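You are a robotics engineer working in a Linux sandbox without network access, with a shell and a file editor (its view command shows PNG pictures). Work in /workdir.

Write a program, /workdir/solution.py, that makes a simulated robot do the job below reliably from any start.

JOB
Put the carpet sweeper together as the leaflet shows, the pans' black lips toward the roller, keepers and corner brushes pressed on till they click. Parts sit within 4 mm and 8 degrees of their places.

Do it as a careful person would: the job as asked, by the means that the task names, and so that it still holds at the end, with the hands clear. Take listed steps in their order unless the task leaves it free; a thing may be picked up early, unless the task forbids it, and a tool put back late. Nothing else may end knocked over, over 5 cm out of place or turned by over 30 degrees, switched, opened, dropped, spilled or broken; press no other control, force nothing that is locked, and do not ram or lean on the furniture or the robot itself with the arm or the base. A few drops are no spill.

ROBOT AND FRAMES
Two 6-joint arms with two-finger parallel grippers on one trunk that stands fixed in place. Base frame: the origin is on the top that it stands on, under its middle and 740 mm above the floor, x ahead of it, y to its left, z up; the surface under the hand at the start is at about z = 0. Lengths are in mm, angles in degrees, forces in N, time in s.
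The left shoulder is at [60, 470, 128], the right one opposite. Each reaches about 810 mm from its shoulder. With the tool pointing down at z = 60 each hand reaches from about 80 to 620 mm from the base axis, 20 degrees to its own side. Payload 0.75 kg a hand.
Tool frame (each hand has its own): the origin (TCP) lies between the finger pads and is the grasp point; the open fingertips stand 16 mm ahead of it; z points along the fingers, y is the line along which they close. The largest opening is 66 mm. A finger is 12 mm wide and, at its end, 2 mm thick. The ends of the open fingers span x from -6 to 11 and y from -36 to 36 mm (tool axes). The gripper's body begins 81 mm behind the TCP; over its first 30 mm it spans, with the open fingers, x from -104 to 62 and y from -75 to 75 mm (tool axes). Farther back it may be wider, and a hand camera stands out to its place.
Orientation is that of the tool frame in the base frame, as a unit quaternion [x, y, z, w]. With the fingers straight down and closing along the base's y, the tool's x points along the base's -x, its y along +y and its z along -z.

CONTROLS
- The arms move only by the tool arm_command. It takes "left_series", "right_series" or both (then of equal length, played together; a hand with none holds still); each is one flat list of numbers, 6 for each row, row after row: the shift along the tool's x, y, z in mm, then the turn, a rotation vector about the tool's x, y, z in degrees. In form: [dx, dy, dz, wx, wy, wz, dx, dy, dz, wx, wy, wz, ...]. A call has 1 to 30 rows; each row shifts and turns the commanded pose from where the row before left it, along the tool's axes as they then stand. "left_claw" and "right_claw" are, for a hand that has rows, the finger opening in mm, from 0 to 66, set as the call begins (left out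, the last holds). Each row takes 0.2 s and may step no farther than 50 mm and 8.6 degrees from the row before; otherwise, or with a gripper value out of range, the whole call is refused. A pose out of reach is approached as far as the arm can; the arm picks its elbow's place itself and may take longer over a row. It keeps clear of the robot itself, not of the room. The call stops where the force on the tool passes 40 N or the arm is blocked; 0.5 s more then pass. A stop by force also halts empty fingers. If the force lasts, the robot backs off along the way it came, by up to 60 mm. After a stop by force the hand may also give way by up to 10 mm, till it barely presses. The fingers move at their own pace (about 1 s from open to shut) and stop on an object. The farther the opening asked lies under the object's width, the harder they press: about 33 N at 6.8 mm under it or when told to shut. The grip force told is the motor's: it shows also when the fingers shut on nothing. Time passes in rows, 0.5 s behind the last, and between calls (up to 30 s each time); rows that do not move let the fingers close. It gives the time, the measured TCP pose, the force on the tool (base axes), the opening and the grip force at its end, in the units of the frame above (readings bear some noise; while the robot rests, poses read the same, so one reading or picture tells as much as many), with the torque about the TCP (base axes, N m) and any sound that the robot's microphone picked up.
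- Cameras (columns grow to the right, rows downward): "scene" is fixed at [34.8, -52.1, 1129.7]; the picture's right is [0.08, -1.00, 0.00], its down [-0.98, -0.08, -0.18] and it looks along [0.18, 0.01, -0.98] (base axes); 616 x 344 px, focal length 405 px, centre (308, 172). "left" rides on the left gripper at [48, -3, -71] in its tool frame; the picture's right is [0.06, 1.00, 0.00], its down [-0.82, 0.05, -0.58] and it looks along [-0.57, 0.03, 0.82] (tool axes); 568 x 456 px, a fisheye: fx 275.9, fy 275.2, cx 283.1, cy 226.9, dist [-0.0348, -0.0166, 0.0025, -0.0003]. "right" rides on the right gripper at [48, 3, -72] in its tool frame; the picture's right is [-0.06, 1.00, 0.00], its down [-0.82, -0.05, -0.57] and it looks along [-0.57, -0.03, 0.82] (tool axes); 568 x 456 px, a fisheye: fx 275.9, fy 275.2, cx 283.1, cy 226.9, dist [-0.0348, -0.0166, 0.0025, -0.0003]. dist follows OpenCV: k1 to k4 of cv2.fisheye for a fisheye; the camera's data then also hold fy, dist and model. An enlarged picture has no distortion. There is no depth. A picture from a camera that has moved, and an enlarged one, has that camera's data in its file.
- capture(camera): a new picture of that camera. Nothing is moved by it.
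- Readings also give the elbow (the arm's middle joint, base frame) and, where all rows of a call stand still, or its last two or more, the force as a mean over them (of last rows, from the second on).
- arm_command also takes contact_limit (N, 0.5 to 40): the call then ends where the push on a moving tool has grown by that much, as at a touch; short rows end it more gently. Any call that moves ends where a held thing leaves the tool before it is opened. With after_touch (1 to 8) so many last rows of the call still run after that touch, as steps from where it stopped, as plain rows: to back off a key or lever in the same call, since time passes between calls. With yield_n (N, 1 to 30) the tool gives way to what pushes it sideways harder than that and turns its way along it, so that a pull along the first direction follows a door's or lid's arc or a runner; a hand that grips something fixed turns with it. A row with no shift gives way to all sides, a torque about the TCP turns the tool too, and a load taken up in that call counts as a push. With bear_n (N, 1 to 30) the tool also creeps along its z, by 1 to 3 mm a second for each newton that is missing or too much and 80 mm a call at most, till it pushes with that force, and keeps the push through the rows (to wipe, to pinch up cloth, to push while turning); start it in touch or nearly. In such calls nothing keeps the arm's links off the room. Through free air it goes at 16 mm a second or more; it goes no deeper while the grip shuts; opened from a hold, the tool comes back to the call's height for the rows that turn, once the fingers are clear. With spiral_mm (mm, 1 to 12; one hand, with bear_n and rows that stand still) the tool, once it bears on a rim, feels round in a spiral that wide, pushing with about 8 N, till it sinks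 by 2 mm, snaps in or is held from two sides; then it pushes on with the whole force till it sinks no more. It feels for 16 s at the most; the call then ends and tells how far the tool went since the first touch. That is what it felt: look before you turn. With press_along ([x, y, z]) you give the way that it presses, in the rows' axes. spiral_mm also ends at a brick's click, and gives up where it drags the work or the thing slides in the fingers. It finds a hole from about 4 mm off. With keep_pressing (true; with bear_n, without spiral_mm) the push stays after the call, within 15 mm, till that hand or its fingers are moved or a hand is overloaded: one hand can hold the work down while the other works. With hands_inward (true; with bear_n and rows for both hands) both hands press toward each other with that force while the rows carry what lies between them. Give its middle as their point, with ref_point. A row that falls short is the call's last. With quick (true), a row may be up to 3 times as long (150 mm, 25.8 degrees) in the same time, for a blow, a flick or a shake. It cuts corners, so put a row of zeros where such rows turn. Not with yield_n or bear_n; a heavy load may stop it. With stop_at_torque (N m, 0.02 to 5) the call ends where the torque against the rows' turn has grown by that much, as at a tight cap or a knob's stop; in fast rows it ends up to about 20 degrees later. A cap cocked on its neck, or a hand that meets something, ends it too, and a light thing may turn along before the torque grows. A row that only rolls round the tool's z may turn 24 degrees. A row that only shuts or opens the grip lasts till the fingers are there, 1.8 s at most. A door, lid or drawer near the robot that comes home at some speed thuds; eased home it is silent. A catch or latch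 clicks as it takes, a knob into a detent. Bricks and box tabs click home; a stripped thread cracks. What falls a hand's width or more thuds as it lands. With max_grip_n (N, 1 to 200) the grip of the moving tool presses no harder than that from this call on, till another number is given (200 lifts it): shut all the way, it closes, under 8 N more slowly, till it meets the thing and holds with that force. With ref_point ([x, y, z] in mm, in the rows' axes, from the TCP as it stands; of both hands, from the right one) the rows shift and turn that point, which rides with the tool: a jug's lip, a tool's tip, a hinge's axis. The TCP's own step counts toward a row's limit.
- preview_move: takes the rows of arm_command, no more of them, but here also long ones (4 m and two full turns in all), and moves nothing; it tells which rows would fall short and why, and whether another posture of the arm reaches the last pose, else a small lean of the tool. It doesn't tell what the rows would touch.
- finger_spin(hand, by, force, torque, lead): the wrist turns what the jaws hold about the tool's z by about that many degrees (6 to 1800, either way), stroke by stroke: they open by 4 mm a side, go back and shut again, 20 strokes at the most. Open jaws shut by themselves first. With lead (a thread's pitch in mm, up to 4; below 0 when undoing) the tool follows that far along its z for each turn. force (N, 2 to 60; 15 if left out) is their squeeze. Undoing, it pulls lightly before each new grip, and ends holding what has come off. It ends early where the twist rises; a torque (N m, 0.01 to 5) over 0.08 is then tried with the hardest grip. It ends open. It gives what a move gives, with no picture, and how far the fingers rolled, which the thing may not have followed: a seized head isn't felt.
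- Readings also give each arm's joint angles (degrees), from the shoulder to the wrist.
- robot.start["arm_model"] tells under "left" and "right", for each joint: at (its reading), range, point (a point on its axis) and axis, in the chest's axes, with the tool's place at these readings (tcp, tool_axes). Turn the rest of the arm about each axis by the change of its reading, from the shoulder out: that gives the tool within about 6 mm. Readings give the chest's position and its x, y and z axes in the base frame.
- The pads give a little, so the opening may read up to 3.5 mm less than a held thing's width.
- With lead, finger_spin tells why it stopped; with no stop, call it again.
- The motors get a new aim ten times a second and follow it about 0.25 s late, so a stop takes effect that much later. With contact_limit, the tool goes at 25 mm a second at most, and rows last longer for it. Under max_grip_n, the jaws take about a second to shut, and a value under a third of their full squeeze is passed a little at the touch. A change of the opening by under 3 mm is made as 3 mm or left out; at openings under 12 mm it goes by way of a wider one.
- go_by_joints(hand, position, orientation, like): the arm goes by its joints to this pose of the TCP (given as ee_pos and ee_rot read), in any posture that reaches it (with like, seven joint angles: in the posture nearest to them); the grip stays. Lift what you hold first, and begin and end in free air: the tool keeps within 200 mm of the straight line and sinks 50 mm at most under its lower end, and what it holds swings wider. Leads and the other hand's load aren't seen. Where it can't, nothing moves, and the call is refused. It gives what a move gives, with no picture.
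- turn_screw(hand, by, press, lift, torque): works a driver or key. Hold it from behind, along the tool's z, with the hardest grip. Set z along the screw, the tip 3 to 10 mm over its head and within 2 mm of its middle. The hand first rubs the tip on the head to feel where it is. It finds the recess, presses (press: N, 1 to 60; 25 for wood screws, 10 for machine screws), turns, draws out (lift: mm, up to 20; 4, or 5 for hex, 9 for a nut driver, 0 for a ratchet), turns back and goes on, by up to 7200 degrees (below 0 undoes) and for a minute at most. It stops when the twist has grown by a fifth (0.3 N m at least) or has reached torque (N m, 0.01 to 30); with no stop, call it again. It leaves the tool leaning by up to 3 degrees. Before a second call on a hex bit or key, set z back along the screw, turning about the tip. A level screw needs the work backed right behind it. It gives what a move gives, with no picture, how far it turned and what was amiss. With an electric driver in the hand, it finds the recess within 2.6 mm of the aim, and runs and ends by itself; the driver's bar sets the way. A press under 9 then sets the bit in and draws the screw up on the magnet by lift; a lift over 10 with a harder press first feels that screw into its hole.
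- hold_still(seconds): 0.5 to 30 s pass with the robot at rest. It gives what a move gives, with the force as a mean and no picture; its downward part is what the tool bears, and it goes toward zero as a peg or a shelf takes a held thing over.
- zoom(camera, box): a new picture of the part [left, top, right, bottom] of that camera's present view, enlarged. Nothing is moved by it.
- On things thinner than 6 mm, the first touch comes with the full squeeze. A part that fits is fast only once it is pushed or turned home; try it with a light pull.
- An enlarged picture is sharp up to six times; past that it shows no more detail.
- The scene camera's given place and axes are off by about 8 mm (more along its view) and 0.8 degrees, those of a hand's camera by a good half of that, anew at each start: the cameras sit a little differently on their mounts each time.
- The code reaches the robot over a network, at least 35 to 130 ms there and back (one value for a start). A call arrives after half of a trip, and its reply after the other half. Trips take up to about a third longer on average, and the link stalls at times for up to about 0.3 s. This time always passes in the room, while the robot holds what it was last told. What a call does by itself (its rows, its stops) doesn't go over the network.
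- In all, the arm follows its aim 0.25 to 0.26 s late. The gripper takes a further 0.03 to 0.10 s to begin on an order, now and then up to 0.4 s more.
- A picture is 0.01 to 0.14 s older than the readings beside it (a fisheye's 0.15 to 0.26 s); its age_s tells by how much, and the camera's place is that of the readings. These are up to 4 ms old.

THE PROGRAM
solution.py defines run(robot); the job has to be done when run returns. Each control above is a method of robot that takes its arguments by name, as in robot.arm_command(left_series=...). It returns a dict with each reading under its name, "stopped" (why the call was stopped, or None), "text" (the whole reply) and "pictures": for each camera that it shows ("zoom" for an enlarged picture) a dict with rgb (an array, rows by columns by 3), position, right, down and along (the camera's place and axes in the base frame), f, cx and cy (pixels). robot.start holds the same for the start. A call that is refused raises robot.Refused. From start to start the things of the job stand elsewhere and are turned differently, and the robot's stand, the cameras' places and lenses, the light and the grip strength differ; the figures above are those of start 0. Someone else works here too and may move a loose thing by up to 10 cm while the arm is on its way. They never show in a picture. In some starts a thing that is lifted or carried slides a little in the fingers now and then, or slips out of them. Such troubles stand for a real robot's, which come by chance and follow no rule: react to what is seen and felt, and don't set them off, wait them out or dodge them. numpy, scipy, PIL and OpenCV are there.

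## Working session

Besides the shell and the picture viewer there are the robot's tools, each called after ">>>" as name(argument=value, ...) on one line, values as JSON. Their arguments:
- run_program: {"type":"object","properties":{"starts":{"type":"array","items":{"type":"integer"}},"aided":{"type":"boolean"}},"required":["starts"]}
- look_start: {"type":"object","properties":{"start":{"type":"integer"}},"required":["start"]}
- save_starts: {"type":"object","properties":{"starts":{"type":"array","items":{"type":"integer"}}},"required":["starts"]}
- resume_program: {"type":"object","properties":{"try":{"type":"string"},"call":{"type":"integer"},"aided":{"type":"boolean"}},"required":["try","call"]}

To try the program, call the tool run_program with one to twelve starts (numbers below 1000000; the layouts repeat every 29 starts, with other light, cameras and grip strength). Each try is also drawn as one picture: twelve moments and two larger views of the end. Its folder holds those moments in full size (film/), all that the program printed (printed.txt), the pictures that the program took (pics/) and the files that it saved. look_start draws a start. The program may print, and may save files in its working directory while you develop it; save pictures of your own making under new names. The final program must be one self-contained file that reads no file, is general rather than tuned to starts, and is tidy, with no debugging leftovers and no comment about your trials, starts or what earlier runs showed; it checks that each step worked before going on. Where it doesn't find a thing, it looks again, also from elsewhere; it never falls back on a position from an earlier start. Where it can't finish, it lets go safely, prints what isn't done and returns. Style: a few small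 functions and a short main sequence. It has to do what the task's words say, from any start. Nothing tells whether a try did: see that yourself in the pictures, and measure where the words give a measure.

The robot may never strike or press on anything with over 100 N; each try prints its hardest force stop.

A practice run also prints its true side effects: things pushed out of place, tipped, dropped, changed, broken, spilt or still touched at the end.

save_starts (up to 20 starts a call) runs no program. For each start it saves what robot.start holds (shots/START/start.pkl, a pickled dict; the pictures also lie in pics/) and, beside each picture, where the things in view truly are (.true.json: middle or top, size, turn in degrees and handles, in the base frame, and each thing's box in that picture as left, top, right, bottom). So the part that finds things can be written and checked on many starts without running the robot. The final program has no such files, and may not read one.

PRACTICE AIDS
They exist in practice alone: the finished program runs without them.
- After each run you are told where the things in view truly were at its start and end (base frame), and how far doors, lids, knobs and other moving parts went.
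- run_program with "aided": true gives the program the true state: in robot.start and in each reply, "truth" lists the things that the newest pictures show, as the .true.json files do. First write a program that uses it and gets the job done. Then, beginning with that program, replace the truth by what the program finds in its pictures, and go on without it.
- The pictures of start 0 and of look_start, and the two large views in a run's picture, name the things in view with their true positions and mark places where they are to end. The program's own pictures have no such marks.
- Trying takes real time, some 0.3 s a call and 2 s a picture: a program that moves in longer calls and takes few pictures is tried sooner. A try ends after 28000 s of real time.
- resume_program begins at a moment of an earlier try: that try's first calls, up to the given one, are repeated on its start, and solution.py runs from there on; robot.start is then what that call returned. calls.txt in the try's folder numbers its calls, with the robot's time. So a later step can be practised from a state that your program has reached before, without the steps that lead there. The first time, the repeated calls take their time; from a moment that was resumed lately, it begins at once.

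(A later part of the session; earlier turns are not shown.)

```bash
cd /workdir/dev; cat p5_*.py p6_*.py p7_*.py
```

```text
# ---------------------------------------------------------------- moving an arm

class Setback(Exception):
    """A step did not come off; the reason is the message."""


class Lost(Setback):
    """A setback after which a part has to be looked for."""


class GiveUp(Exception):
    """The job cannot be finished; the reason is the message."""


def offset(tool, goal, point):
    """How far a point of the hand has to go to a goal, and its turn about the vertical as the way of a part's end."""
    return np.r_[apply(goal, point) - apply(tool, point), 1.6 * unstep(goal @ inv(tool))[5]]


class Arm:
    """One arm, spoken to in true poses: it makes up for the joints' offsets and friction."""

    def __init__(self, robot, side):
        self.robot, self.side, self.reading = robot, side, robot.start
        self.offsets, self.mount = np.zeros(6), np.zeros(6)
        first = View(robot.start["pictures"][side])
        self.camera, self.cast, self.wood_share = inv(self.read_pose()) @ first.pose, first.cast, first.wood_share
        self.command = self.read_pose()
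        self.learnt, self.heard, self.asked, self.load = np.zeros((3, 6)), [], OPEN, None

    def read_pose(self):
        rotation = Rotation.from_quat(self.reading[self.side + "_ee_rot"]).as_matrix()
        return frame(self.reading[self.side + "_ee_pos"], rotation)

    def joints(self):
        return joints_for(self.side, self.read_pose()) + self.offsets

    def tool(self):
        return forward(self.side, self.joints())

    def opening(self):
        return self.reading[self.side + "_opening"]

    def holds(self):
        return self.asked == 0 and self.opening() > 1.5

    def eye(self, read_joints):
        return forward(self.side, read_joints + self.offsets) @ step(self.mount) @ self.camera

    def look(self):
        view = View(self.robot.capture(camera=self.side)["pictures"][self.side])
        if view.wood_share > self.wood_share:
            self.cast, self.wood_share = view.cast, view.wood_share
        view.balance(self.cast)
        view.read_joints = joints_for(self.side, view.pose @ inv(self.camera))
        view.opening = self.opening()
        return self.place_view(view)

    def place_view(self, view):
        view.pose, view.tool = self.eye(view.read_joints), forward(self.side, view.read_joints + self.offsets)
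        view.hidden = [(FINGER, view.tool @ side @ shift(y=view.opening / 2), 1.0) for side in (np.eye(4), MIRROR)]
        return view

    def aim(self, q, way):
        """The command that brings the joints to q, each going its way (1, -1, or 0 to stay stuck)."""
        out = norm(forward(self.side, q)[:2, 3] - shoulder(self.side)[:2])
        sag = np.array([0, -0.0024 * out, -0.5, 0, 0, 0])
        friction = np.array([0.22, 0.1 + 0.0013 * out, 0.6, 0.22, 0.25, 0.3])
        learnt = np.where(way == 0, self.learnt[1:].mean(0), self.learnt[way, range(6)])
        return forward(self.side, q - self.offsets + sag + friction * way + learnt)

    def tie(self):
        """Makes the command known, after a start or a stop."""
        self.command = self.read_pose()
        self.reading = self.robot.go_by_joints(hand=self.side, position=self.command[:3, 3].tolist(),
                                               orientation=self.reading[self.side + "_ee_rot"])

    def send(self, poses, opening=None, **options):
        rows = []
        for pose in poses:
            change = unstep(inv(self.command) @ pose)
            pieces = int(max(norm(change[:3]) / 48, norm(change[3:]) / 8.3)) + 1
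            for left in range(pieces, 0, -1):
                rows.append(unstep(inv(self.command) @ pose) / left)
                self.command = self.command @ step(rows[-1])
        if opening is not None:
            options[self.side + "_claw"] = self.asked = float(opening)
        for i in range(0, len(rows), 30):
            series = {self.side + "_series": np.ravel(rows[i:i + 30]).tolist()}
            self.reading = self.robot.arm_command(**series, **options)
            self.heard.append(self.reading.get("heard") or "")
            if DEBUG and self.heard[-1]: print('  HEARD', self.heard[-1])
            if reason := self.reading["stopped"] or "out of reach" in self.reading["text"] and "out of reach":
                self.tie()
                raise Setback(reason)

    def follow(self, path, learn=True, rest=False, **options):
        """Moves through a list of joint angles."""
        ways = np.diff([self.joints(), *path], axis=0)
        ways = (np.sign(ways) * (np.abs(ways) > 0.02)).astype(int)
        poses = [self.aim(q, way) for q, way in zip(path, ways)]
        self.send(poses + poses[-1:] * (1 + rest) + [self.aim(path[-1], 0 * ways[-1])] * rest, **options)
        if learn:
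            self.learnt[ways[-1], range(6)] += 0.25 * np.clip(path[-1] - self.joints(), -0.5, 0.5)

    def route(self, start, goal, pace=35.0):
        """Joint angles from pose to pose: straight if they are near, else swinging round the shoulder."""
        a, b = joints_for(self.side, start), joints_for(self.side, goal)
        length = norm(goal[:3, 3] - start[:3, 3])
        count = int(max(length / pace, np.abs(b - a).max() / 7)) + 1
        path = []
        for f in np.arange(1, count + 1) / count:
            pose = forward(self.side, a + f * (b - a))
            first = 0 if length < 150 else 2
            pose[first:3, 3] = (start + f * (goal - start))[first:3, 3]
            path.append(joints_for(self.side, pose))
        return path

    def move(self, *goals, pace=35.0, **options):
        poses = [self.tool(), *goals]
        self.follow([q for a, b in zip(poses, poses[1:]) for q in self.route(a, b, pace)], **options)

    def effects(self, point):
        """How a point of the hand shifts, and the hand turns about the vertical, per degree of each joint."""
        q, tool = self.joints(), self.tool()
        return np.array([offset(tool, forward(self.side, q + 0.1 * joint), point) / 0.1 for joint in np.eye(6)])

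    def nudge(self, error, point, joints):
        """The change of these joints that takes up an error; without the shoulder, the height is left as it is."""
        rows = [0, 1, 2, 3] if 1 in joints else [0, 1, 3]
        effect, change = self.effects(point)[joints][:, rows], np.zeros(6)
        change[joints] = np.linalg.solve(effect @ effect.T + 0.05 * np.eye(len(joints)), effect @ error[rows])
        change[joints] *= np.abs(change[joints]) * norm(effect) > 0.3
        return change

    def settle(self, goal, point, tolerance=0.5):
        """Brings a point of the hand to where the goal has it, in small steps of the wrist, which sticks least."""
        for _ in range(8):
            error = offset(self.tool(), goal, point)
            level = abs(error[2]) < 2 * tolerance
            if level and max(norm(error[:2]), abs(error[3])) < tolerance:
                return
            if norm(error) > 4.5:
                self.move(goal, rest=True)
            else:
                self.follow([self.joints() + self.nudge(error, point, [1, 3, 4, 5][int(level):])], rest=True)

    def lower(self, drop, point):
        """Goes straight down, or till the hand or its load meets something.

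        The shoulder alone leads at first, as joints that break loose one after the other would swerve."""
        q, first = self.joints(), self.nudge(np.array([0, 0, -min(drop, 8), 0]), point, [1, 3, 4, 5])
        rest = self.route(forward(self.side, q + first), shift(z=-drop) @ self.tool(), 4) if drop > 8 else []
        try:
            self.follow([q + first * f for f in (0.3, 0.65, 1)] + rest, learn=False, contact_limit=10)
        except Setback as why:
            if DEBUG: print('  touch', self.reading[self.side + '_force'])

    def press(self, force):
        """Pushes straight down with the fingertips, and eases off again."""
        q, lean = self.joints(), -force * np.degrees(self.effects(FINGERTIPS)[:, 2]) / 1000 / STIFFNESS
        for shares in ((0.4, 0.8, 1, 1, 1), (0.5, 0.15)):
            self.send([self.aim(q + share * lean, np.zeros(6, int)) for share in shares])
            if DEBUG: print('  push', force, offset(forward(self.side, q), self.tool(), FINGERTIPS).round(1), self.reading[self.side + '_force'])

    def set_fingers(self, opening):
        self.send([self.command], opening)


# ---------------------------------------------------------------- calibration

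def outlines(view, mask, z, least=12):
    """For each patch of a mask, its outline as it would lie on a level."""
    contours, _ = cv2.findContours(mask.astype(np.uint8), cv2.RETR_EXTERNAL, cv2.CHAIN_APPROX_NONE)
    return [view.on_level(c[:, 0], z) for c in contours if cv2.contourArea(c) >= least]


def rectangle(points):
    """Middle, heading of the long side, length and width of the smallest rectangle round points."""
    middle, (a, b), angle = cv2.minAreaRect(points[:, :2].astype(np.float32))
    return np.array(middle), angle + 90 * (b > a), max(a, b), min(a, b)


def find_housing(view):
    """The housing's pose in a view that shows a good part of it, or None."""
    best, best_share = None, 0.4
    for points in outlines(view, view.colour("red") > 0.5, 30, 300):
        middle, angle, length, width = rectangle(points)
        if 150 < length < 420 and 100 < middle[0] < 560 and abs(middle[1]) < 350:
            for quarter in (0, 90):
                guess = shift(*middle) @ turn(z=wrap(angle + quarter, 180))
                pose, share = fit(HOUSING, guess, [25, 25, 12, 1.5, 1.5, 5], [view])
                if share > best_share:
                    best, best_share = shift(*pose[:2, 3]) @ turn(z=heading(pose[:2, 0])), share
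    return best


def fit_mount(arm, views):
    """Where the camera sits on the hand, from the open fingers' ends in its pictures."""
    end = FINGER_END + [0, OPEN / 2, 0]
    ends = Shape(1.0, dark=[end, end * [1, -1, 1]])
    ends.keep(ends.p[:, 2] > -19)
    for view in views:
        view.pose, view.hidden = arm.camera, []
    pose, share = max((fit(ends, np.eye(4), [5, 5, 5, 0.5, 0.5, 0.5], views) for _ in range(3)), key=lambda f: f[1])
    arm.mount = unstep(inv(pose))
    return pose, share


def solve_offsets(sightings, fingers, housing):
    """Sets the arms' offsets so that all sightings of the housing agree; gives its pose and their misses."""
    arms = list(fingers)

    def use(x):
        for arm, part in zip(arms, x[3:].reshape(-1, 12)):
            arm.offsets, arm.mount = part[:6], part[6:]
        return shift(*x[:2]) @ turn(z=x[2])

    def misses(x):
        back = inv(use(x))
        return np.array([unstep(back @ arm.eye(q) @ seen) * [1, 1, 1, 3, 3, 3] for arm, q, seen in sightings])

    def cost(x):
        return np.concatenate([misses(x).ravel() / 0.5] + [
            np.r_[arm.offsets / 3, arm.mount / [6, 6, 6, 0.6, 0.6, 0.6],
                  unstep(step(arm.mount) @ fingers[arm]) / [0.3, 0.2, 0.4, 0.7, 0.7, 0.4]] for arm in arms])

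    start = np.concatenate([housing[:2, 3], [heading(housing[:2, 0])]] + [np.r_[a.offsets, a.mount] for a in arms])
    x = least_squares(cost, start, loss="soft_l1", f_scale=2, x_scale="jac", max_nfev=25).x
    return use(x), norm(misses(x))


SIGHTS = [(15, 0, 0, 200), (30, 15, -45, 140), (5, -15, -95, 130), (0, 0, -40, 110), (5, 15, 20, 140),
          (30, 0, 80, 130), (20, -20, 30, 190)]  # lean, sway, spin and depth of the looks at the housing


def sight_housing(arm, housing):
    """Looks at the housing from several sides; gives the sightings and where the fingers show."""
    sightings, views, sign = [], [], SIDE[arm.side]
    for lean, sway, spin, depth in SIGHTS:
        arm.move(facing(arm.side, apply(housing, [0, 0, 30]), depth, lean, sign * sway, sign * spin))
        views.append(arm.look())
        pose, share = fit(HOUSING, housing, [20, 20, 12, 3, 3, 4], views[-1:])
        if share > 0.5:
            sightings.append((arm, views[-1].read_joints, inv(views[-1].pose) @ pose))
            housing = shift(*pose[:2, 3]) @ turn(z=heading(pose[:2, 0]))
    return sightings, fit_mount(arm, views[::2])[0]


# ---------------------------------------------------------------- finding the parts

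CELL, CORNER, EXTENT = 2.0, np.array([-120.0, -740.0]), np.array([820.0, 1400.0])  # the mapped part of the table
GRID = np.stack(np.meshgrid(*(np.arange(a, a + b, CELL) for a, b in zip(CORNER, EXTENT)), 0, indexing="ij"), -1)[:, :, 0]
LOOK_ALIKE = {"dark": "bristles", "olive": "yellow"}


@dataclasses.dataclass(eq=False)
class Part:
    kind: Kind
    pose: np.ndarray
    seat: int = None  # which of its kind's seats it lies in
    clicked: bool = False


def from_above(views, colour, level):
    """How much of a colour the views show at each cell of the table; the view from most nearly above counts most."""
    points, total, weights = (GRID + np.multiply.outer(level, UP)).reshape(-1, 3), 0, 1e-5
    for view in views:
        clear = 1 - silhouette(view, view.hidden)
        clear[int(0.66 * len(clear)):] = 0
        pixels = view.pixels(points)
        weight = (unit(view.pose[:3, 3] - points)[:, 2] ** 24 * view.shows(pixels)).reshape(GRID.shape[:2])
        pixels = pixels.reshape(*weight.shape, 2)
        weight *= sample(cv2.erode(clear, np.ones((11, 11))), pixels)
        total, weights = total + weight * sample(view.colour(colour), pixels), weights + weight
    return (total / weights).astype(np.float32)


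def painted(size, outlines):
    """A mask with the convex hull of each set of points (column, row) filled in."""
    mask = np.zeros(size, np.uint8)
    for points in outlines:
        cv2.fillConvexPoly(mask, cv2.convexHull((8 * points).clip(-3e4, 3e4).astype(np.int32)), 1, shift=3)
    return mask


def silhouette(view, things):
    return painted(view.size[::-1], [view.pixels(apply(at, points)) for shape, at, _ in things for points in shape.solids])


def footprint(kind, pose, half=56):
    """A filter that answers to the patch of colour which a part in this pose makes from above."""
    mask = painted((2 * half + 1,) * 2, [apply(pose, points)[:, 1::-1] / CELL + half for points in kind.coloured])
    ring = cv2.dilate(mask, np.ones((9, 9))) - mask
    return mask / mask.sum() - ring / ring.sum()


def patches(kind, colours):
    """Where a map of its colour looks like a kind of part, clearest first: for each place the poses to try."""
    yaws = range(0, 180, 5 if kind.long else 20)
    best, found = np.full(colours.shape, -1.0), []
    for rest, flips in zip(kind.rests, [(0, 180)[:1 + (kind is PAN)], (0, 180)]):
        answers = np.array([cv2.filter2D(colours, -1, footprint(kind, turn(z=yaw) @ rest)) for yaw in yaws])
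        best = np.maximum(best, answers.max(0))
        found += [(answers.argmax(0), turn(z=flip) @ rest) for flip in flips]
    peaks = map(tuple, np.argwhere((best == ndimage.maximum_filter(best, 21)) & (best > 0.15)))
    for cell in sorted(peaks, key=lambda cell: -best[cell]):
        yield [shift(*GRID[cell]) @ turn(z=yaws[which[cell]]) @ rest for which, rest in found]


def best_views(views, point, count=2):
    """The views that show a point from nearest."""
    def shown(view):
        clear = not any(s.hides(apply(inv(at), [point]), apply(inv(at), view.pose[:3, 3]), 5)[0]
                        for s, at, _ in view.hidden)
        return clear and view.shows(view.pixels([point]), 15)[0]
    return sorted(filter(shown, views), key=lambda view: norm(view.pose[:3, 3] - point))[:count]


def likeness(kind, pose, views):
    """How well the part's outline in the views covers the pixels of its colour there (0 to 1)."""
    both, either = 0, 1
    for view in views:
        drawn = painted(view.size[::-1], [view.pixels(apply(pose, points)) for points in kind.coloured])
        near = (cv2.dilate(drawn, np.ones((9, 9))) > 0) & (silhouette(view, view.hidden) == 0)
        colour, inside = view.colour(kind.colour)[near], drawn[near]
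        both, either = both + (colour * inside).sum(), either + np.maximum(colour, inside).sum()
    return both / either


def recognise(bench, kind, poses, views):
    """How well a part of this kind explains a patch, and the pose in which it does so best."""
    views, best = best_views(views, poses[0][:3, 3]), (0.0, poses[0])
    on_housing = bench.over_housing(poses[0][:3, 3])
    heights, moves, turns = ((6, 26, 46), (7, 7, 8), (7, 7, 6)) if on_housing else ((4,), (5, 5, 0.8), (1, 1, 4))
    for guess in (shift(z=height) @ pose for pose in poses for height in heights):
        pose, share = fit(kind.shape, guess, kind.spread(guess, moves, turns), views, bench.things() if on_housing else ())
        score = share * likeness(kind, pose, views)
        if score > best[0]:
            best = score, pose
    return best


def spot(bench, kind, views):
    """Adds the missing parts of a kind that the views show to the bench."""
    missing = len(kind.seats) - len(bench.of(kind))
    if not missing:
        return
    known = [apply(part.pose, points) for part in bench.parts for points in part.kind.shape.solids
             if part.kind.colour in (kind.colour, LOOK_ALIKE.get(kind.colour))]
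    taken = painted(GRID.shape[:2], [(points[:, :2] - CORNER)[:, ::-1] / CELL for points in known])
    colours = from_above(views, kind.colour, kind.level + 25 * bench.over_housing(GRID))
    colours *= 1 - cv2.dilate(taken, np.ones((7, 7)))
    places = (poses for poses in patches(kind, colours) if bench.may_lie_at(poses[0][:3, 3]))
    found = [recognise(bench, kind, poses, views) for poses in itertools.islice(places, missing + 2)]
    if DEBUG: print(' spot', kind.name, [(round(float(s), 2), p[:3, 3].round().tolist()) for s, p in found])
    for score, pose in sorted(found, key=lambda find: -find[0]):
        apart = all(norm(pose[:3, 3] - part.pose[:3, 3]) > 20 for part in bench.of(kind))
        if score > 0.22 and apart and len(bench.of(kind)) < len(kind.seats):
            bench.parts.append(Part(kind, pose))
DEBUG=0
```

```bash
cd /workdir/dev; cat p8_*.py p9_*.py
```

```text
# ---------------------------------------------------------------- choosing grips and ways

class Relief:
    """How high things stand over each square millimetre of the table, and within three margins round it."""

    MARGINS = ((1, 100.0), (3, 1.0), (8, 0.4))  # each with the cost of coming that near

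    def __init__(self, solids, back):
        heights, self.back = np.zeros(EXTENT.astype(int), np.float32), back
        slices = [(z, points[points[:, 2] > z - 1]) for points in solids for z in np.unique(points[:, 2].round())]
        for z, points in sorted(slices, key=lambda piece: piece[0]):
            outline = cv2.convexHull((8 * (points[:, :2] - CORNER))[:, ::-1].astype(np.int32))
            cv2.fillConvexPoly(heights, outline, z, shift=3)
        discs = (cv2.getStructuringElement(cv2.MORPH_ELLIPSE, (2 * m - 1,) * 2) for m, _ in self.MARGINS)
        self.heights = [cv2.dilate(heights, disc) + min(m, 2) - 1 for disc, (m, _) in zip(discs, self.MARGINS)]

    def crowding(self, points):
        """The cost of having clouds of points where they are; far out it counts on the leaflet and a wall."""
        x, y, z = np.moveaxis(points, -1, 0)
        cell = tuple(np.moveaxis((points[..., :2] - CORNER).round().clip(0, EXTENT - 1).astype(int), -1, 0))
        near = sum(cost * (z < heights[cell]).any(-1) for heights, (_, cost) in zip(self.heights, self.MARGINS))
        return near + np.maximum(np.maximum(x - 0.6 * z - self.back, np.abs(y) - 560), 0).max(-1) / 25


def efforts(kind, pose, relief, gap):
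    """For each arm and grip, what it costs to hold the part at this pose, and with which of the part's turns."""
    tools = pose @ kind.turns[:, None] @ np.array([grip.tool for grip in kind.grips])
    tilt = np.degrees(np.arccos(-tools[..., 2, 2].clip(-1, 1)))
    camera_height = tools[..., 2, :3] @ [48, 0, -71]
    cost = (tilt / 25) ** 2 + 100 * (tilt > 53) + (86 - camera_height) / 50 + [grip.cost for grip in kind.grips]
    cost += (tools[..., 2, 1] / 0.13) ** 2 + 100 * (np.abs(tools[..., 2, 1]) > 0.45)
    for i, j in np.argwhere(cost < 100):
        cost[i, j] += relief.crowding(apply(tools[i, j], hand_points(kind.grips[j].width + 2 * gap)))
    cost = np.array([cost + strain(side, tools) for side in SIDE])
    return cost.min(1), cost.argmin(1)


def free_spots(kind, relief, wood, count=24):
    """Poses for a part on bare table that both arms may reach, the roomiest first."""
    bare = wood & (relief.heights[0][::int(CELL), ::int(CELL)] < 2)
    room = CELL * cv2.distanceTransform(bare.astype(np.uint8), cv2.DIST_L2, 5)
    spots = []
    for rest, yaw in itertools.product(kind.rests[not kind.stands:], range(0, 360, 30)):
        places = RNG.uniform([90, -220], [280, 220], (150, 2))
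        outline = apply(turn(z=yaw) @ rest, kind.shape.p[::5])[:, :2]
        free = room[tuple(((places[:, None] + outline - CORNER) / CELL).astype(int).T)].min(0)
        worth = np.minimum(free, 45) - np.abs(places[:, 1]) / 6 - 100 * (free < 12)
        spots += [(worth[i], shift(*places[i]) @ turn(z=yaw) @ rest) for i in np.argsort(-worth)[:2] if free[i] >= 12]
    return [pose for _, pose in sorted(spots, key=lambda spot: -spot[0])[:count]]


def easiest(relief, side, tools, costs, opening):
    """The one of the tool poses that costs least, strain and crowding counted in."""
    crowding = [relief.crowding(apply(tool, hand_points(opening))) for tool in tools]
    return tools[np.argmin(costs + crowding + strain(side, tools))]


def slants(point, leans):
    """Poses at a point with z pointing down, at all headings and these leans, and the cost of each lean."""
    yaws, leans = np.array(list(itertools.product(range(0, 360, 15), leans))).T
    return np.array([downward(point, yaw, lean) for yaw, lean in zip(yaws, leans)]), leans


Leg = collections.namedtuple("Leg", "side part grip goal final choice")
REGRIP = 4.0  # the cost of putting a part down on the way


def plan(bench, kind, seat, shunned):
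    """The first leg of the easiest way to bring a loose part to a seat, by way of the table if need be."""
    target, parts = bench.housing @ kind.seats[seat], bench.loose(kind)
    starts = [efforts(kind, part.pose, bench.relief(part), GAP) for part in parts]
    starts = [(cost + shunned, turns) for cost, turns in starts]
    goals, ends = [target], [efforts(kind, target, bench.relief(*parts[:len(parts) == 1]), GAP / 2)]

    def links(rows):
        return np.array([[a + b for b, _ in ends] for a, _ in rows])

    if links(starts).min() > REGRIP + 1:
        relief = bench.relief()
        goals += free_spots(kind, relief, bench.wood)
        ends += [efforts(kind, spot, relief, GAP) for spot in goals[1:]]
    between = links(ends).min((2, 3)) + REGRIP
    onward = np.r_[0, between[1:, 0]]
    onward = np.minimum(onward, (between + onward).min(1))
    total = links(starts) + onward[:, None, None]
    i, j, arm, g = np.unravel_index(total.argmin(), total.shape)
    if total.min() >= 100:
        raise Setback(f"there is no way to take hold of the {kind.name} where it lies")
    first, last = kind.turns[starts[i][1][arm, g]], kind.turns[ends[j][1][arm, g]]
    if DEBUG: print(' plan', list(SIDE)[arm], g, 'cost', round(starts[i][0][arm,g],1), round(ends[j][0][arm,g],1), round(onward[j],1), 'to', unstep(goals[j]).round())
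    grip = kind.grips[g]._replace(tool=first @ kind.grips[g].tool)
    return Leg(list(SIDE)[arm], parts[i], grip, goals[j] @ last @ inv(first), j == 0, (arm, g))


# ---------------------------------------------------------------- the bench and looking about on it

GAP = 6.0  # room between an open finger and the part
TRAVEL, CARRY = 145.0, 85.0  # how high an empty hand and a load keep over the table
HOME = {side: downward([300, 470 * sign, 240]) for side, sign in SIDE.items()}
LOOKOUTS = [(480, 480), (480, 280), (480, 90), (290, 130), (70, 120), (70, 290), (280, 320), (260, 520)]


class Bench:
    """What is known of the things on the table, and the arms that work on them."""

    def __init__(self, robot):
        self.robot, self.arms = robot, {side: Arm(robot, side) for side in SIDE}
        self.housing, self.back, self.parts, self.wood = None, None, [], None

    def of(self, kind):
        return [part for part in self.parts if part.kind is kind]

    def loose(self, kind):
        return [part for part in self.of(kind) if part.seat is None]

    def in_seat(self, kind, seat):
        return next((part for part in self.of(kind) if part.seat == seat), None)

    def unfinished(self):
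        """The seats that are still to be filled or pressed home, in the leaflet's order."""
        return [(kind, seat) for kind in KINDS for seat in range(len(kind.seats))
                if not (part := self.in_seat(kind, seat)) or kind.stud and not part.clicked]

    def over_housing(self, points):
        return (np.abs(apply(inv(self.housing), points)[..., :2]) < [110, 130]).all(-1)

    @staticmethod
    def may_lie_at(point):
        return min(norm(point[:2] - shoulder(side)[:2]) for side in SIDE) > 108 and norm(point[:2]) > 50 and point[0] > -30

    def things(self, *left_out):
        return [(HOUSING, self.housing, 0.3)] + [(p.kind.shape, p.pose, 1.0) for p in self.parts if p not in left_out]

    def relief(self, *left_out):
        solids = [apply(pose, points) for shape, pose, _ in self.things(*left_out) for points in shape.solids]
        return Relief(solids + FIXTURES, self.back)

    def use(self, side):
        """Gives an arm, with the other one out of its way."""
        for other, arm in self.arms.items():
            if other != side and norm(unstep(inv(HOME[other]) @ arm.tool())) > 30:
                self.travel(arm, HOME[other])
        return self.arms.get(side)

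    def travel(self, arm, goal, load=None, **options):
        """Goes up, across and down; by way of the free middle of the arm's side if the direct way is tight."""
        def lifted(pose):
            return within_reach(arm.side, shift(z=max(height - apply(pose, points)[:, 2].min(), 0)) @ pose)

        def tightness(poses):
            path = [q for a, b in zip(poses, poses[1:]) for q in arm.route(a, b)]
            return max(relief.crowding(apply(forward(arm.side, q), points)) for q in path)

        points, height = (hand_points(OPEN), TRAVEL) if load is None else (np.vstack([hand_points(OPEN), load]), CARRY)
        relief, up, over = self.relief(*(part for part in self.parts if part is arm.load)), lifted(arm.tool()), lifted(goal)
        middle = [shift(z=30) @ lifted(frame([260, 230 * SIDE[arm.side], 0], pose[:3, :3])) for pose in (up, over)]
        way = min([[up, over], [up, middle[0], over], [up, middle[1], over], [up, *middle, over]],
                  key=lambda poses: tightness(poses) + 0.1 * len(poses))
        arm.move(*way, goal, **options)

    def look_at(self, x, y, side):
        """A hand's view of a place on the table, from above as nearly as may be."""
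        sights, leans = slants([x, y, 20], range(-30, 31, 10))
        tools = sights @ shift(z=-300) @ turn(y=10) @ shift(-48, 0, 71)
        arm = self.use(side)
        self.travel(arm, easiest(self.relief(), side, tools, (leans / 20) ** 2 + 0.2 * tools[:, 0, 0], OPEN), opening=OPEN)
        return arm.look()

    def survey(self, wobble):
        """Views of the whole table."""
        places = [(np.multiply(place, [1, SIDE[side]]), side) for side in SIDE for place in LOOKOUTS]
        views = [self.look_at(*place + RNG.uniform(-wobble, wobble, 2), side) for place, side in places]
        self.wood = from_above(views, "wood", 0) > 0.5
        return views

    def follow_housing(self, view, rough=True):
        """Corrects the housing's pose by a hand's view; tells whether it shows there."""
        for spread in [[2, 2, 2, 0.4, 0.4, 0.7], [5, 5, 3, 0.7, 0.7, 2], [14, 14, 4, 0.7, 0.7, 4]][rough:]:
            pose, share = fit(HOUSING, self.housing, spread, [view], self.things()[1:], spread[0] > 2)
            if DEBUG: print('  housing', round(share,2), unstep(inv(self.housing)@pose).round(1))
            if share > 0.5:
                self.move_housing(pose)
                return True
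        return False

    def move_housing(self, pose):
        for part in self.parts:
            if part.seat is not None:
                part.pose = pose @ inv(self.housing) @ part.pose
        self.housing = pose

    def housing_in_scene(self):
        """Where the scene camera shows the housing; the hands draw back if they hide it."""
        for back in (0, 80):
            for arm in self.arms.values():
                arm.move(within_reach(arm.side, shift(z=max(200 - arm.tool()[2, 3], 0)) @ arm.tool()),
                         shift(-back / 2, SIDE[arm.side] * back / 2) @ HOME[arm.side])
            pose = find_housing(View(self.robot.capture(camera="scene")["pictures"]["scene"]))
            if pose is not None:
                return pose
        raise GiveUp("the housing was not found")


def calibrate(bench):
    """Finds the housing and learns from it how far the arms' readings are off."""
    for arm in bench.arms.values():
        arm.tie()
    for _ in range(3):
        housing, sightings, fingers = bench.housing_in_scene(), [], {}
        for arm in bench.arms.values():
            seen, fingers[arm] = sight_housing(arm, housing)
            sightings += seen
            arm.move(HOME[arm.side])
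        moved = norm(unstep(inv(housing) @ bench.housing_in_scene()))
        if DEBUG: print('moved', moved, len(sightings))
        if moved < 4 and len(sightings) > 1.5 * len(SIGHTS):
            bench.housing, misses = solve_offsets(sightings, fingers, housing)
            bench.back = bench.housing[0, 3] + 150
            if DEBUG: print('cal', misses.round(1))
            if np.median(misses) < 2.5:
                return
    raise GiveUp("the hands' cameras do not agree on the housing")


def sight(bench, part, views, moves, turns, rough=True):
    """Corrects a part's pose by some views; tells whether it shows there."""
    guess, kind = part.pose, part.kind
    pose, share = fit(kind.shape, guess, kind.spread(guess, moves, turns), views, bench.things(part), rough)
    shown = share > 0.5 and likeness(kind, pose, views[-1:]) > 0.25
    if DEBUG: print('  part', round(share,2), round(likeness(kind, pose, views[-1:]),2), unstep(inv(guess)@pose).round(1))
    if shown:
        part.pose = pose
    return shown


def seat_of(bench, part, sideways=4.0, height=3.5, angle=6.0):
    """The seat in which the part lies, or None."""
    for seat, pose in enumerate(part.kind.seats):
        errors = [unstep(inv(bench.housing @ pose) @ part.pose @ spin) for spin in part.kind.turns]
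        error = min(errors, key=lambda e: norm(e[3:]))
        if DEBUG and norm(error[:2]) < 20: print('  left', part.kind.name, seat, error.round(1))
        if norm(error[:2]) < sideways and abs(error[2]) < height and norm(error[3:] * part.kind.free) < angle:
            return seat
    return None


def housing_views(bench, arm):
    """Views of the housing from either side, each placed by the housing as it shows there."""
    for _ in range(2):
        views = []
        for sway in (-20, 20):
            bench.travel(arm, facing(arm.side, apply(bench.housing, [0, 0, 40]), 150, 10, sway), opening=OPEN)
            if bench.follow_housing(view := arm.look()):
                views.append(view.moved(inv(bench.housing)))
        if len(views) == 2:
            return [view.moved(bench.housing) for view in views]
        bench.move_housing(bench.housing_in_scene())
    raise Setback("the housing does not show where it was")


def inspect(bench, arm, parts):
    """Measures how these parts lie in the housing; those that do not show there are forgotten."""
    views = housing_views(bench, arm)
    for part in parts:
        if sight(bench, part, views, (2, 2, 3), (2, 2, 2), False) or sight(bench, part, views, (5, 5, 6), (7, 7, 5)):
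            part.seat = seat_of(bench, part)
            part.clicked &= part.seat is not None
        elif part.seat is None or likeness(part.kind, part.pose, views) < 0.2:
            bench.parts.remove(part)


def look_around(bench, wobble=0):
    """Finds the loose parts afresh."""
    views = bench.survey(wobble)
    bench.parts = [part for part in bench.parts if part.seat is not None]
    if not any(bench.follow_housing(view) for view in best_views(views, bench.housing[:3, 3])):
        bench.move_housing(bench.housing_in_scene())
    for kind in KINDS:
        spot(bench, kind, views)
    strays = [part for part in bench.parts if part.seat is None and bench.over_housing(part.pose[:3, 3])]
    if strays:
        inspect(bench, bench.use("right"), strays)


# ---------------------------------------------------------------- the work

def pick(bench, arm, leg):
    """Takes the part and lifts it; gives its pose in the hand."""
    part, grip, name = leg.part, leg.grip, leg.part.kind.name
    bench.travel(arm, within_reach(arm.side, part.pose @ grip.tool @ shift(15, 0, -100)), opening=OPEN)
    far = arm.look()
    if not sight(bench, part, [far], (5, 5, 2), (0.7, 0.7, 3)):
        raise Lost(f"the {name} is not where it was")
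    arm.move(part.pose @ grip.tool @ shift(z=-50), opening=grip.width + 2 * GAP)
    if not sight(bench, part, [arm.look()], (2, 2, 2.5), (0.5, 0.5, 1), rough=False):
        raise Lost(f"the {name} has been moved")
    arm.move(part.pose @ grip.tool, pace=10, rest=True)
    if not sight(bench, part, [arm.look()], (1.5, 1.5, 1.5), (0.4, 0.4, 0.7), rough=False):
        raise Lost(f"the {name} is not between the fingers")
    arm.settle(part.pose @ grip.tool, FINGERTIPS, 0.7)
    held = at_tips(turn(x=grip.roll)) @ inv(arm.tool()) @ part.pose
    arm.set_fingers(0)
    if DEBUG: print('  grip', arm.opening(), arm.reading[arm.side+'_grasp_force'], unstep(inv(held@grip.tool)).round(1))
    if not 0.9 * grip.width - 3 < arm.opening() < grip.width + 2.5:
        raise Lost(f"the fingers missed the {name}")
    arm.load = part
    arm.move(shift(z=45) @ arm.tool(), pace=10)
    return shift(y=-apply(held @ grip.tool, FINGERTIPS)[1]) @ held


def check_hold(bench, arm, held):
    """Looks at the held part; gives its pose in the hand, and the view."""
    part, view = arm.load, arm.look()
    guess = part.pose = view.tool @ held
    if not arm.holds():
        raise Lost(f"the {part.kind.name} slipped out of the fingers")
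    for moves, turns, rough, least in (((1, 0.3, 1), (0.7, 1, 0.4), False, 0.65), ((5, 0.3, 5), (2, 10, 2), True, 0.45)):
        pose, share = fit(part.kind.shape, guess, part.kind.spread(held, moves, turns), [view], bench.things(part), rough)
        if DEBUG: print('  held', round(share,2), unstep(inv(guess)@pose).round(1), arm.opening())
        if share > least:
            part.pose = pose
            break
    return inv(view.tool) @ part.pose, view


def let_go(arm):
    """Opens a little, so that the fingers do not wedge, and draws back to where the camera shows the part."""
    arm.load = None
    arm.set_fingers(np.clip(arm.opening() + GAP + 1, 12, OPEN))
    arm.move(within_reach(arm.side, arm.tool() @ shift(z=-30), 595), pace=10)
    arm.move(within_reach(arm.side, arm.tool() @ shift(10, 0, -55)), opening=OPEN)


def carry(bench, arm, held, pose):
    bench.travel(arm, within_reach(arm.side, pose @ inv(held)), apply(held, arm.load.kind.shape.p[::10]))


def put_down(bench, arm, held, goal):
    """Sets the held part down, to be taken anew."""
    part = arm.load
    carry(bench, arm, held, shift(z=30) @ goal)
    held, _ = check_hold(bench, arm, held)
    arm.move(shift(z=5) @ goal @ inv(held), pace=8, rest=True)
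    arm.lower((arm.tool() @ held)[2, 3] - goal[2, 3] + 3, held[:3, 3])
    part.pose = arm.tool() @ held
    if DEBUG: print('  down', unstep(inv(goal)@part.pose).round(1), arm.reading[arm.side+'_force'])
    let_go(arm)
    if not sight(bench, part, [arm.look()], (3, 3, 1), (1, 1, 2)):
        raise Lost(f"the {part.kind.name} did not stay where it was put")


FEELERS = [(0, 0), (0, 0), (1, 0), (-1, 0), (0, 1), (0, -1), (1.8, 0), (-1.8, 0)]  # the aim's offsets, try by try


def insert(bench, arm, held, seat):
    """Lowers the held part into its seat; where it stays on the rim, lifts it and aims anew."""
    part, kind = arm.load, arm.load.kind

    def above(height, feeler=(0, 0)):
        return bench.housing @ shift(*feeler, height) @ seat

    def aligned(rough):
        nonlocal held
        held, view = check_hold(bench, arm, held)
        return bench.follow_housing(view, rough)

    near = False
    for feeler in FEELERS:
        if not near:
            carry(bench, arm, held, above(60))
            near = aligned(True)
        if near:
            arm.move(above(kind.depth + 4) @ inv(held), pace=10, rest=True)
            near = aligned(False)
        if not near:
            bench.move_housing(bench.housing_in_scene())
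            continue
        arm.settle(above(kind.depth + 3, feeler) @ inv(held), held[:3, 3])
        if DEBUG: print('  hover', unstep(inv(above(0))@arm.tool()@held).round(1))
        arm.lower((arm.tool() @ held - above(-2))[2, 3], held[:3, 3])
        if DEBUG: print('  down', unstep(inv(above(0))@arm.tool()@held).round(1), arm.reading[arm.side+'_force'])
        aligned(False)
        if DEBUG: print('  seat', unstep(inv(above(0))@part.pose).round(1))
        if (part.pose - above(0))[2, 3] < min(kind.depth - 5, 6):
            return let_go(arm)
    raise Setback(f"the {kind.name} does not go into its place")


def check_seat(bench, arm, part):
    """Sees whether the part lies in a seat; in doubt, looks from two sides."""
    view = arm.look()
    if bench.follow_housing(view) and sight(bench, part, [view], (2, 2, 3), (2, 2, 2)):
        part.seat = seat_of(bench, part, 3, 2.5, 4)
    if part.seat is None:
        inspect(bench, arm, [part])
    if part not in bench.parts:
        raise Lost(f"the {part.kind.name} is not in its place")
    if part.seat is None:
        raise Setback(f"the {part.kind.name} does not lie well in its place")


def press_home(bench, arm, part):
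    """Presses on the part with the shut fingers, harder each time, till it clicks."""
    tools, leans = slants(apply(part.pose, part.kind.stud), range(-30, 31, 5))
    tools = np.array([tool @ shift(*-FINGERTIPS) @ shift(x=lean / 6) for tool, lean in zip(tools, leans)])
    roll = np.abs(joints_for(arm.side, tools)[:, 5] - arm.joints()[5])
    touch = easiest(bench.relief(part), arm.side, tools, (leans / 20) ** 2 + roll / 200, 0)
    above = within_reach(arm.side, shift(z=45) @ touch)
    for force in (18, 24, 30):
        arm.move(above, shift(z=7) @ touch, pace=15, opening=0, rest=True)
        arm.settle(shift(z=5) @ touch, FINGERTIPS, 0.8)
        arm.lower(7.9, FINGERTIPS)
        if DEBUG: print('  tips', offset(touch, arm.tool(), FINGERTIPS).round(1), arm.reading[arm.side+'_force'], touch[:3,2].round(2))
        arm.press(force)
        arm.move(above, pace=15)
        if "snap" in " ".join(arm.heard):
            part.clicked = True
            return
    part.seat = None
    inspect(bench, arm, [part])
    part.seat = None
    raise Setback(f"the {part.kind.name} does not click")


def bring(bench, leg):
    """Carries out one leg of a part's way to its seat; a part that cannot get on is put back where it was."""
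    part, arm, seat = leg.part, bench.use(leg.side), inv(bench.housing) @ leg.goal
    held = pick(bench, arm, leg)
    origin = part.pose
    arm.heard.clear()
    try:
        if not leg.final:
            return put_down(bench, arm, held, leg.goal)
        insert(bench, arm, held, seat)
    except Setback as why:
        if DEBUG: print('  setback', why)
        if not arm.holds():
            raise Lost(str(why))
        put_down(bench, arm, held, origin)
        raise
    check_seat(bench, arm, part)
    if part.kind.stud:
        press_home(bench, arm, part)


def draw_back(bench):
    """Takes the hands away from whatever they were doing."""
    for arm in bench.arms.values():
        with contextlib.suppress(Setback):
            if arm.asked < OPEN:
                let_go(arm)


def fill_seat(bench, kind, seat):
    """Fits a part into a seat; after a setback it tries another grip, and looks about if the part is lost."""
    shunned, searches = np.zeros((len(SIDE), len(kind.grips))), 0
    for _ in range(12):
        if (kind, seat) not in bench.unfinished():
            return
        if DEBUG: print(kind.name, seat, bench.robot.n); checkpoint(bench)
        leg = None
        try:
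            if part := bench.in_seat(kind, seat):
                arm = bench.use("left" if part.pose[1, 3] > 0 else "right")
                bench.travel(arm, facing(arm.side, part.pose[:3, 3], 100), opening=OPEN)
                arm.heard.clear()
                press_home(bench, arm, part)
            elif bench.loose(kind):
                leg = plan(bench, kind, seat, shunned)
                bring(bench, leg)
            elif searches < 4:
                look_around(bench, 25 * searches)
                searches += 1
            else:
                raise GiveUp(f"a {kind.name} was not found")
        except Setback as why:
            print(f"{kind.name}: {why}; trying again")
            draw_back(bench)
            if leg:
                shunned[leg.choice] += 2
            if isinstance(why, Lost) or not leg:
                bench.parts = [part for part in bench.parts if part.kind is not kind or part.seat is not None]
    raise GiveUp(f"a {kind.name} would not go into its place")


def assemble(bench):
    """Fills the seats in the leaflet's order, and checks all before the keepers go on and at the end."""
    look_around(bench)
    for kinds in (KINDS[:-1], KINDS):
        for _ in range(3):
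            for kind, seat in bench.unfinished():
                if kind in kinds:
                    fill_seat(bench, kind, seat)
            if DEBUG: print('inspect', bench.robot.n); checkpoint(bench)
            with contextlib.suppress(Setback):
                inspect(bench, bench.use("left"), [part for part in bench.parts if part.seat is not None])
            if not any(kind in kinds for kind, _ in bench.unfinished()):
                break
```

```bash
cd /workdir/dev; for f in hooks.py aid.py sv.py t29.py t19.py lay.py ed.py; do echo "=== $f"; cat $f; done
```

```text
=== hooks.py
"""dev only: numbers the pictures, logs fits and truth."""
import sys,pickle,time
sys.path.insert(0,'/workdir/dev')
import numpy as np
np.set_printoptions(precision=2,suppress=True,linewidth=200)
LOG=dict(views={},fits=[],truth={},calls=[],notes=[])
class Tap:
    def __init__(s,robot): s._r=robot; s.n=0; s.start=robot.start; s.Refused=robot.Refused; s.mark(robot.start); s.last=robot.start
    def mark(s,r):
        for k,p in r.get('pictures',{}).items(): p['id']=f'{s.n:03d}_{k}'
        if r.get('truth'): LOG['truth'][s.n]=r['truth']
    def __getattr__(s,name):
        f=getattr(s._r,name)
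        def call(**k):
            r=f(**k); s.n+=1; s.mark(r)
            LOG['calls'].append((s.n,name,{a:b for a,b in k.items() if 'series' not in a},{a:b for a,b in r.items() if a not in('pictures','truth')}))
            if 'time' in r: s.last=r
            return r
        return call
def install(lib,robot):
    tap=Tap(robot); init=lib.View.__init__; fit=lib.fit; LOG['tap']=None
    def vinit(v,p,*a): init(v,p,*a); v.id=p.get('id')
    lib.View.__init__=vinit
    def name(sh):
        for k,v in vars(lib).items():
            if v is sh: return k
            if getattr(v,'shape',None) is sh: return k
                for kk,vv in v.items():
                    if vv is sh or getattr(vv,'shape',None) is sh: return kk
    def lfit(shape,guess,spread,views,*a,**k):
        T,q=fit(shape,guess,spread,views,*a,**k)
        LOG['fits'].append(dict(n=tap.n,shape=name(shape),guess=guess,spread=spread,pose=T,share=q,views=[(v.id,v.pose,getattr(v,'tool',None),getattr(v,'opening',None),v.cast) for v in views]))
        return T,q
    lib.fit=lfit
    if hasattr(lib,'Arm'):
        pv=lib.Arm.place_view
        def lpv(a,v):
            r=pv(a,v); LOG['views'][v.id]=dict(pose=v.pose,tool=v.tool,opening=v.opening,cast=v.cast,q=v.read_joints,side=a.side); return r
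        lib.Arm.place_view=lpv
        sd=lib.Arm.send
        def lsd(a,*x,**k):
            sd(a,*x,**k); LOG.setdefault('cmd',[]).append((tap.n,a.side,a.command,a.read_pose(),a.reading[a.side+'_force'],a.reading[a.side+'_torque']))
        lib.Arm.send=lsd
    return tap
def save(**k): LOG.update(k); pickle.dump(LOG,open('log.pkl','wb'))

class _P(pickle.Pickler):
    def persistent_id(s,o):
        import lib
        if isinstance(o,Tap): return 'robot'
        if isinstance(o,lib.Kind): return o.name
def checkpoint(bench):
    with open(f'ck_{bench.robot.n}.pkl','wb') as f: _P(f).dump(bench)
def restore(robot,run,n):
    import lib,glob
    class U(pickle.Unpickler):
        def persistent_load(s,k): return robot if k=='robot' else [x for x in lib.KINDS if x.name==k][0]
    robot.n=n; b=U(open(f'/workdir/runs/{run}/ck_{n}.pkl','rb')).load()
    return b
=== aid.py
from lib import *
NAMES={'roller':ROLLER,'comb':COMB,'pan':PAN,'corner':BRUSH,'wheel':WHEEL,'keeper':KEEPER}
def kind_of(t): return next((k for n,k in NAMES.items() if n in t['name']),None)
def aided_parts(bench,truth,views):
    h=[t for t in truth if 'housing' in t['name']][0]; corr=bench.housing@inv(shift(*h['centre'][:2])@turn(z=h['yaw']+90))
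    for t in truth:
        k=kind_of(t)
        if k:
            T=corr@shift(*t['centre'])@turn(z={KEEPER:t['yaw'],BRUSH:0}.get(k,t['yaw']+90))
            T,q=fit(k.shape,T,k.spread(T, (4, 4, 2), (.5, .5, 2)),best_views(views,T[:3,3])); bench.parts.append(Part(k,T))
=== sv.py
# survey data loader
import lib,glob,pickle,aid,sys,time
from lib import *
from viz import *
def load(run):
    run=glob.glob('/workdir/runs/'+run.replace('_','_start'))[0]; L=pickle.load(open(run+'/log.pkl','rb'))
    n0=L.get('survey',41); ids=[v for v in L['views'] if int(v.split('_')[0])>n0][:16]
    views=[getview(lib,run,v,L) for v in ids]; last=int(ids[-1].split('_')[0])
    T=[]
    for n in sorted(L['truth'],reverse=True):
        if n<=last:
            for t in L['truth'][n]:
                if not any(t['name']==u['name'] and norm(np.subtract(t['centre'],u['centre']))<8 for u in T): T.append(t)
    H=[f for f in L['fits'] if f['shape']=='HOUSING' and f['n']<=n0][-1]
    import hooks
    ck=sorted(glob.glob(run+'/ck_*.pkl'),key=lambda f:int(f.split('_')[-1][:-4]))[0]
    class R: pass
    b=hooks.restore(R(),run.split('/')[-1],int(ck.split('_')[-1][:-4])); b.parts=[]
    h=[t for t in T if 'housing' in t['name']][0]; corr=b.housing@inv(shift(*h['centre'][:2])@turn(z=wrap(h['yaw']+90,180)))
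    for t in T: t['at']=apply(corr,t['centre']); t['kind']=aid.kind_of(t)
    return b,views,[t for t in T if t['kind']]
RUNS=['020_%d'%s for s in(0,1,5,7,11,24)]+['024_%d'%s for s in range(116,124)]
def mosaic(views,level):
    ch=[]
    for k in range(3):
        for v in views: v.maps['c']=v.smooth[...,2-k].copy()
        ch.append(from_above(views,'c',level))
    return np.stack(ch,-1)[::-1,::-1].clip(0,255).astype(np.uint8)
=== t29.py
from sv import *
import io,contextlib,re
lib.DEBUG=1
for r in sys.argv[1:] or RUNS:
    b,views,T=load(r); t0=time.time(); f=io.StringIO()
    with contextlib.redirect_stdout(f):
        for k in KINDS: spot(b,k,views)
    sc=[re.findall(r'\((0\.\d+),',l) for l in f.getvalue().split('\n')]
    out=[]
    for k,s in zip(KINDS,sc):
        ts=[t for t in T if t['kind'] is k]; o=k.name[:3]+' '+' '.join(x[1:] for x in s)
        for t in ts:
            d=[p.pose[:3,3]-t['at'] for p in b.of(k)]
            if not d: o+=' MISSING'; continue
            i=int(np.argmin(norm(np.array(d)))); P=b.of(k)[i].pose
            if norm(d[i])>6: o+=f' {d[i].round()}'
            up=abs(P[2,1])<.2 if k.round_about==1 else P[2,2]>.95
            if up!=(t['tilt']<30): o+=' TILT'
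            if k is PAN and abs(wrap(heading(P[:2,0])-t['yaw']-90))>20: o+=' FLIP'
        out.append(o)
    print(r,' | '.join(out),round(time.time()-t0))
=== t19.py
# offline planning over all layouts
import lib,aid,time,sys
from lib import *
from lay import truth
np.set_printoptions(precision=1,suppress=True,linewidth=200)
for s in map(int,sys.argv[1:]):
    b=Bench.__new__(Bench); T=truth(s); h=[t for t in T if 'housing' in t['name']][0]; b.housing=shift(*h['centre'][:2])@turn(z=h['yaw']+90); b.parts=[]
    b.wood=np.ones((EXTENT/CELL).astype(int),bool); r=[t for t in T if 'roller' in t['name']][0]['centre']
    for y0 in (r[1]-135,r[1]-750): b.wood[int((r[0]-270+80)/2):,int((y0+740)/2):int((y0+1010)/2)]=0
    for t in T:
        k=aid.kind_of(t)
        if k: b.parts.append(Part(k,shift(*t['centre'])@turn(z={KEEPER:t['yaw'],BRUSH:0}.get(k,t['yaw']+90))))
        if k is KEEPER and t['centre'][2]<8: b.parts[-1].pose=b.parts[-1].pose@turn(y=90*(1 if s==3 else -1))
    t0=time.time(); out=[]
    for kind in KINDS:
        out.append('| '+kind.name[:2])
        for seat in range(len(kind.seats)):
            for k in range(4):
                try: leg=plan(b,kind,seat,[p for p in b.parts if p.kind is kind and p.seat is None])
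                except Setback as e: out.append('FAIL'); break
                tl=[round(np.degrees(np.arccos(-min(1,max(-1,(P@leg.grip)[2,2]))))) for P in (leg.part.pose,leg.goal)]
                leg.part.pose=leg.goal; out.append(f"{leg.side[0].upper()}{tl[0] if tl[0]==tl[1] else '%d/%d'%tuple(tl)}"+('' if leg.final else '>'))
                if leg.final: leg.part.seat=seat; break
    print(s,' '.join(out).replace('> ','>'),round(time.time()-t0))
=== lay.py
import json,glob,numpy as np,cv2
def truth(s):
    seen=[]
    for f in sorted(glob.glob(f'/workdir/shots/{s}/pics/*.true.json')):
        for t in json.load(open(f))['things']:
            if not any(t['name']==u['name'] and t['centre']==u['centre'] for u in seen): seen.append(t)
    return seen
if __name__=='__main__':
    im=np.full((800,1400,3),255,np.uint8); P=lambda x,y:(int(700-y),int(720-x))
    col={'hou':(0,0,255),'rol':(0,0,0),'com':(0,200,255),'pan':(150,150,150),'whe':(80,80,0),'kee':(255,0,0),'cor':(0,160,0)}
    for s in range(29):
        T=truth(s); 
        if len(T)!=16: print(s,len(T))
        for t in T:
            k=[k for k in col if k in t['name']][0]; c=t['centre']
            b=cv2.boxPoints(((c[0],c[1]),(t['size'][0],t['size'][1]),t['yaw']))
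            cv2.polylines(im,[np.array([P(*p) for p in b])],True,col[k],1)
            if k in('cor','kee') or k=='pan' and abs(t['yaw']+90)>3: cv2.putText(im,str(s),P(c[0],c[1]+8),0,.33,col[k],1)
    for x,y,r in((0,0,45),(60,470,100),(60,-470,100)): cv2.circle(im,P(x,y),r,(0,0,0),2)
    cv2.imwrite('/workdir/out/a.png',im)
=== ed.py
def sub(f,a,b,n=1):
    f='/workdir/dev/'+f; s=open(f).read(); assert a in s,(f,a); open(f,'w').write(s.replace(a,b) if n==0 else s.replace(a,b,n))
def between(f,a,b,new):
    f='/workdir/dev/'+f; s=open(f).read(); i=s.index(a); j=s.index(b,i) if b else len(s); open(f,'w').write(s[:i]+new+s[j:])
```

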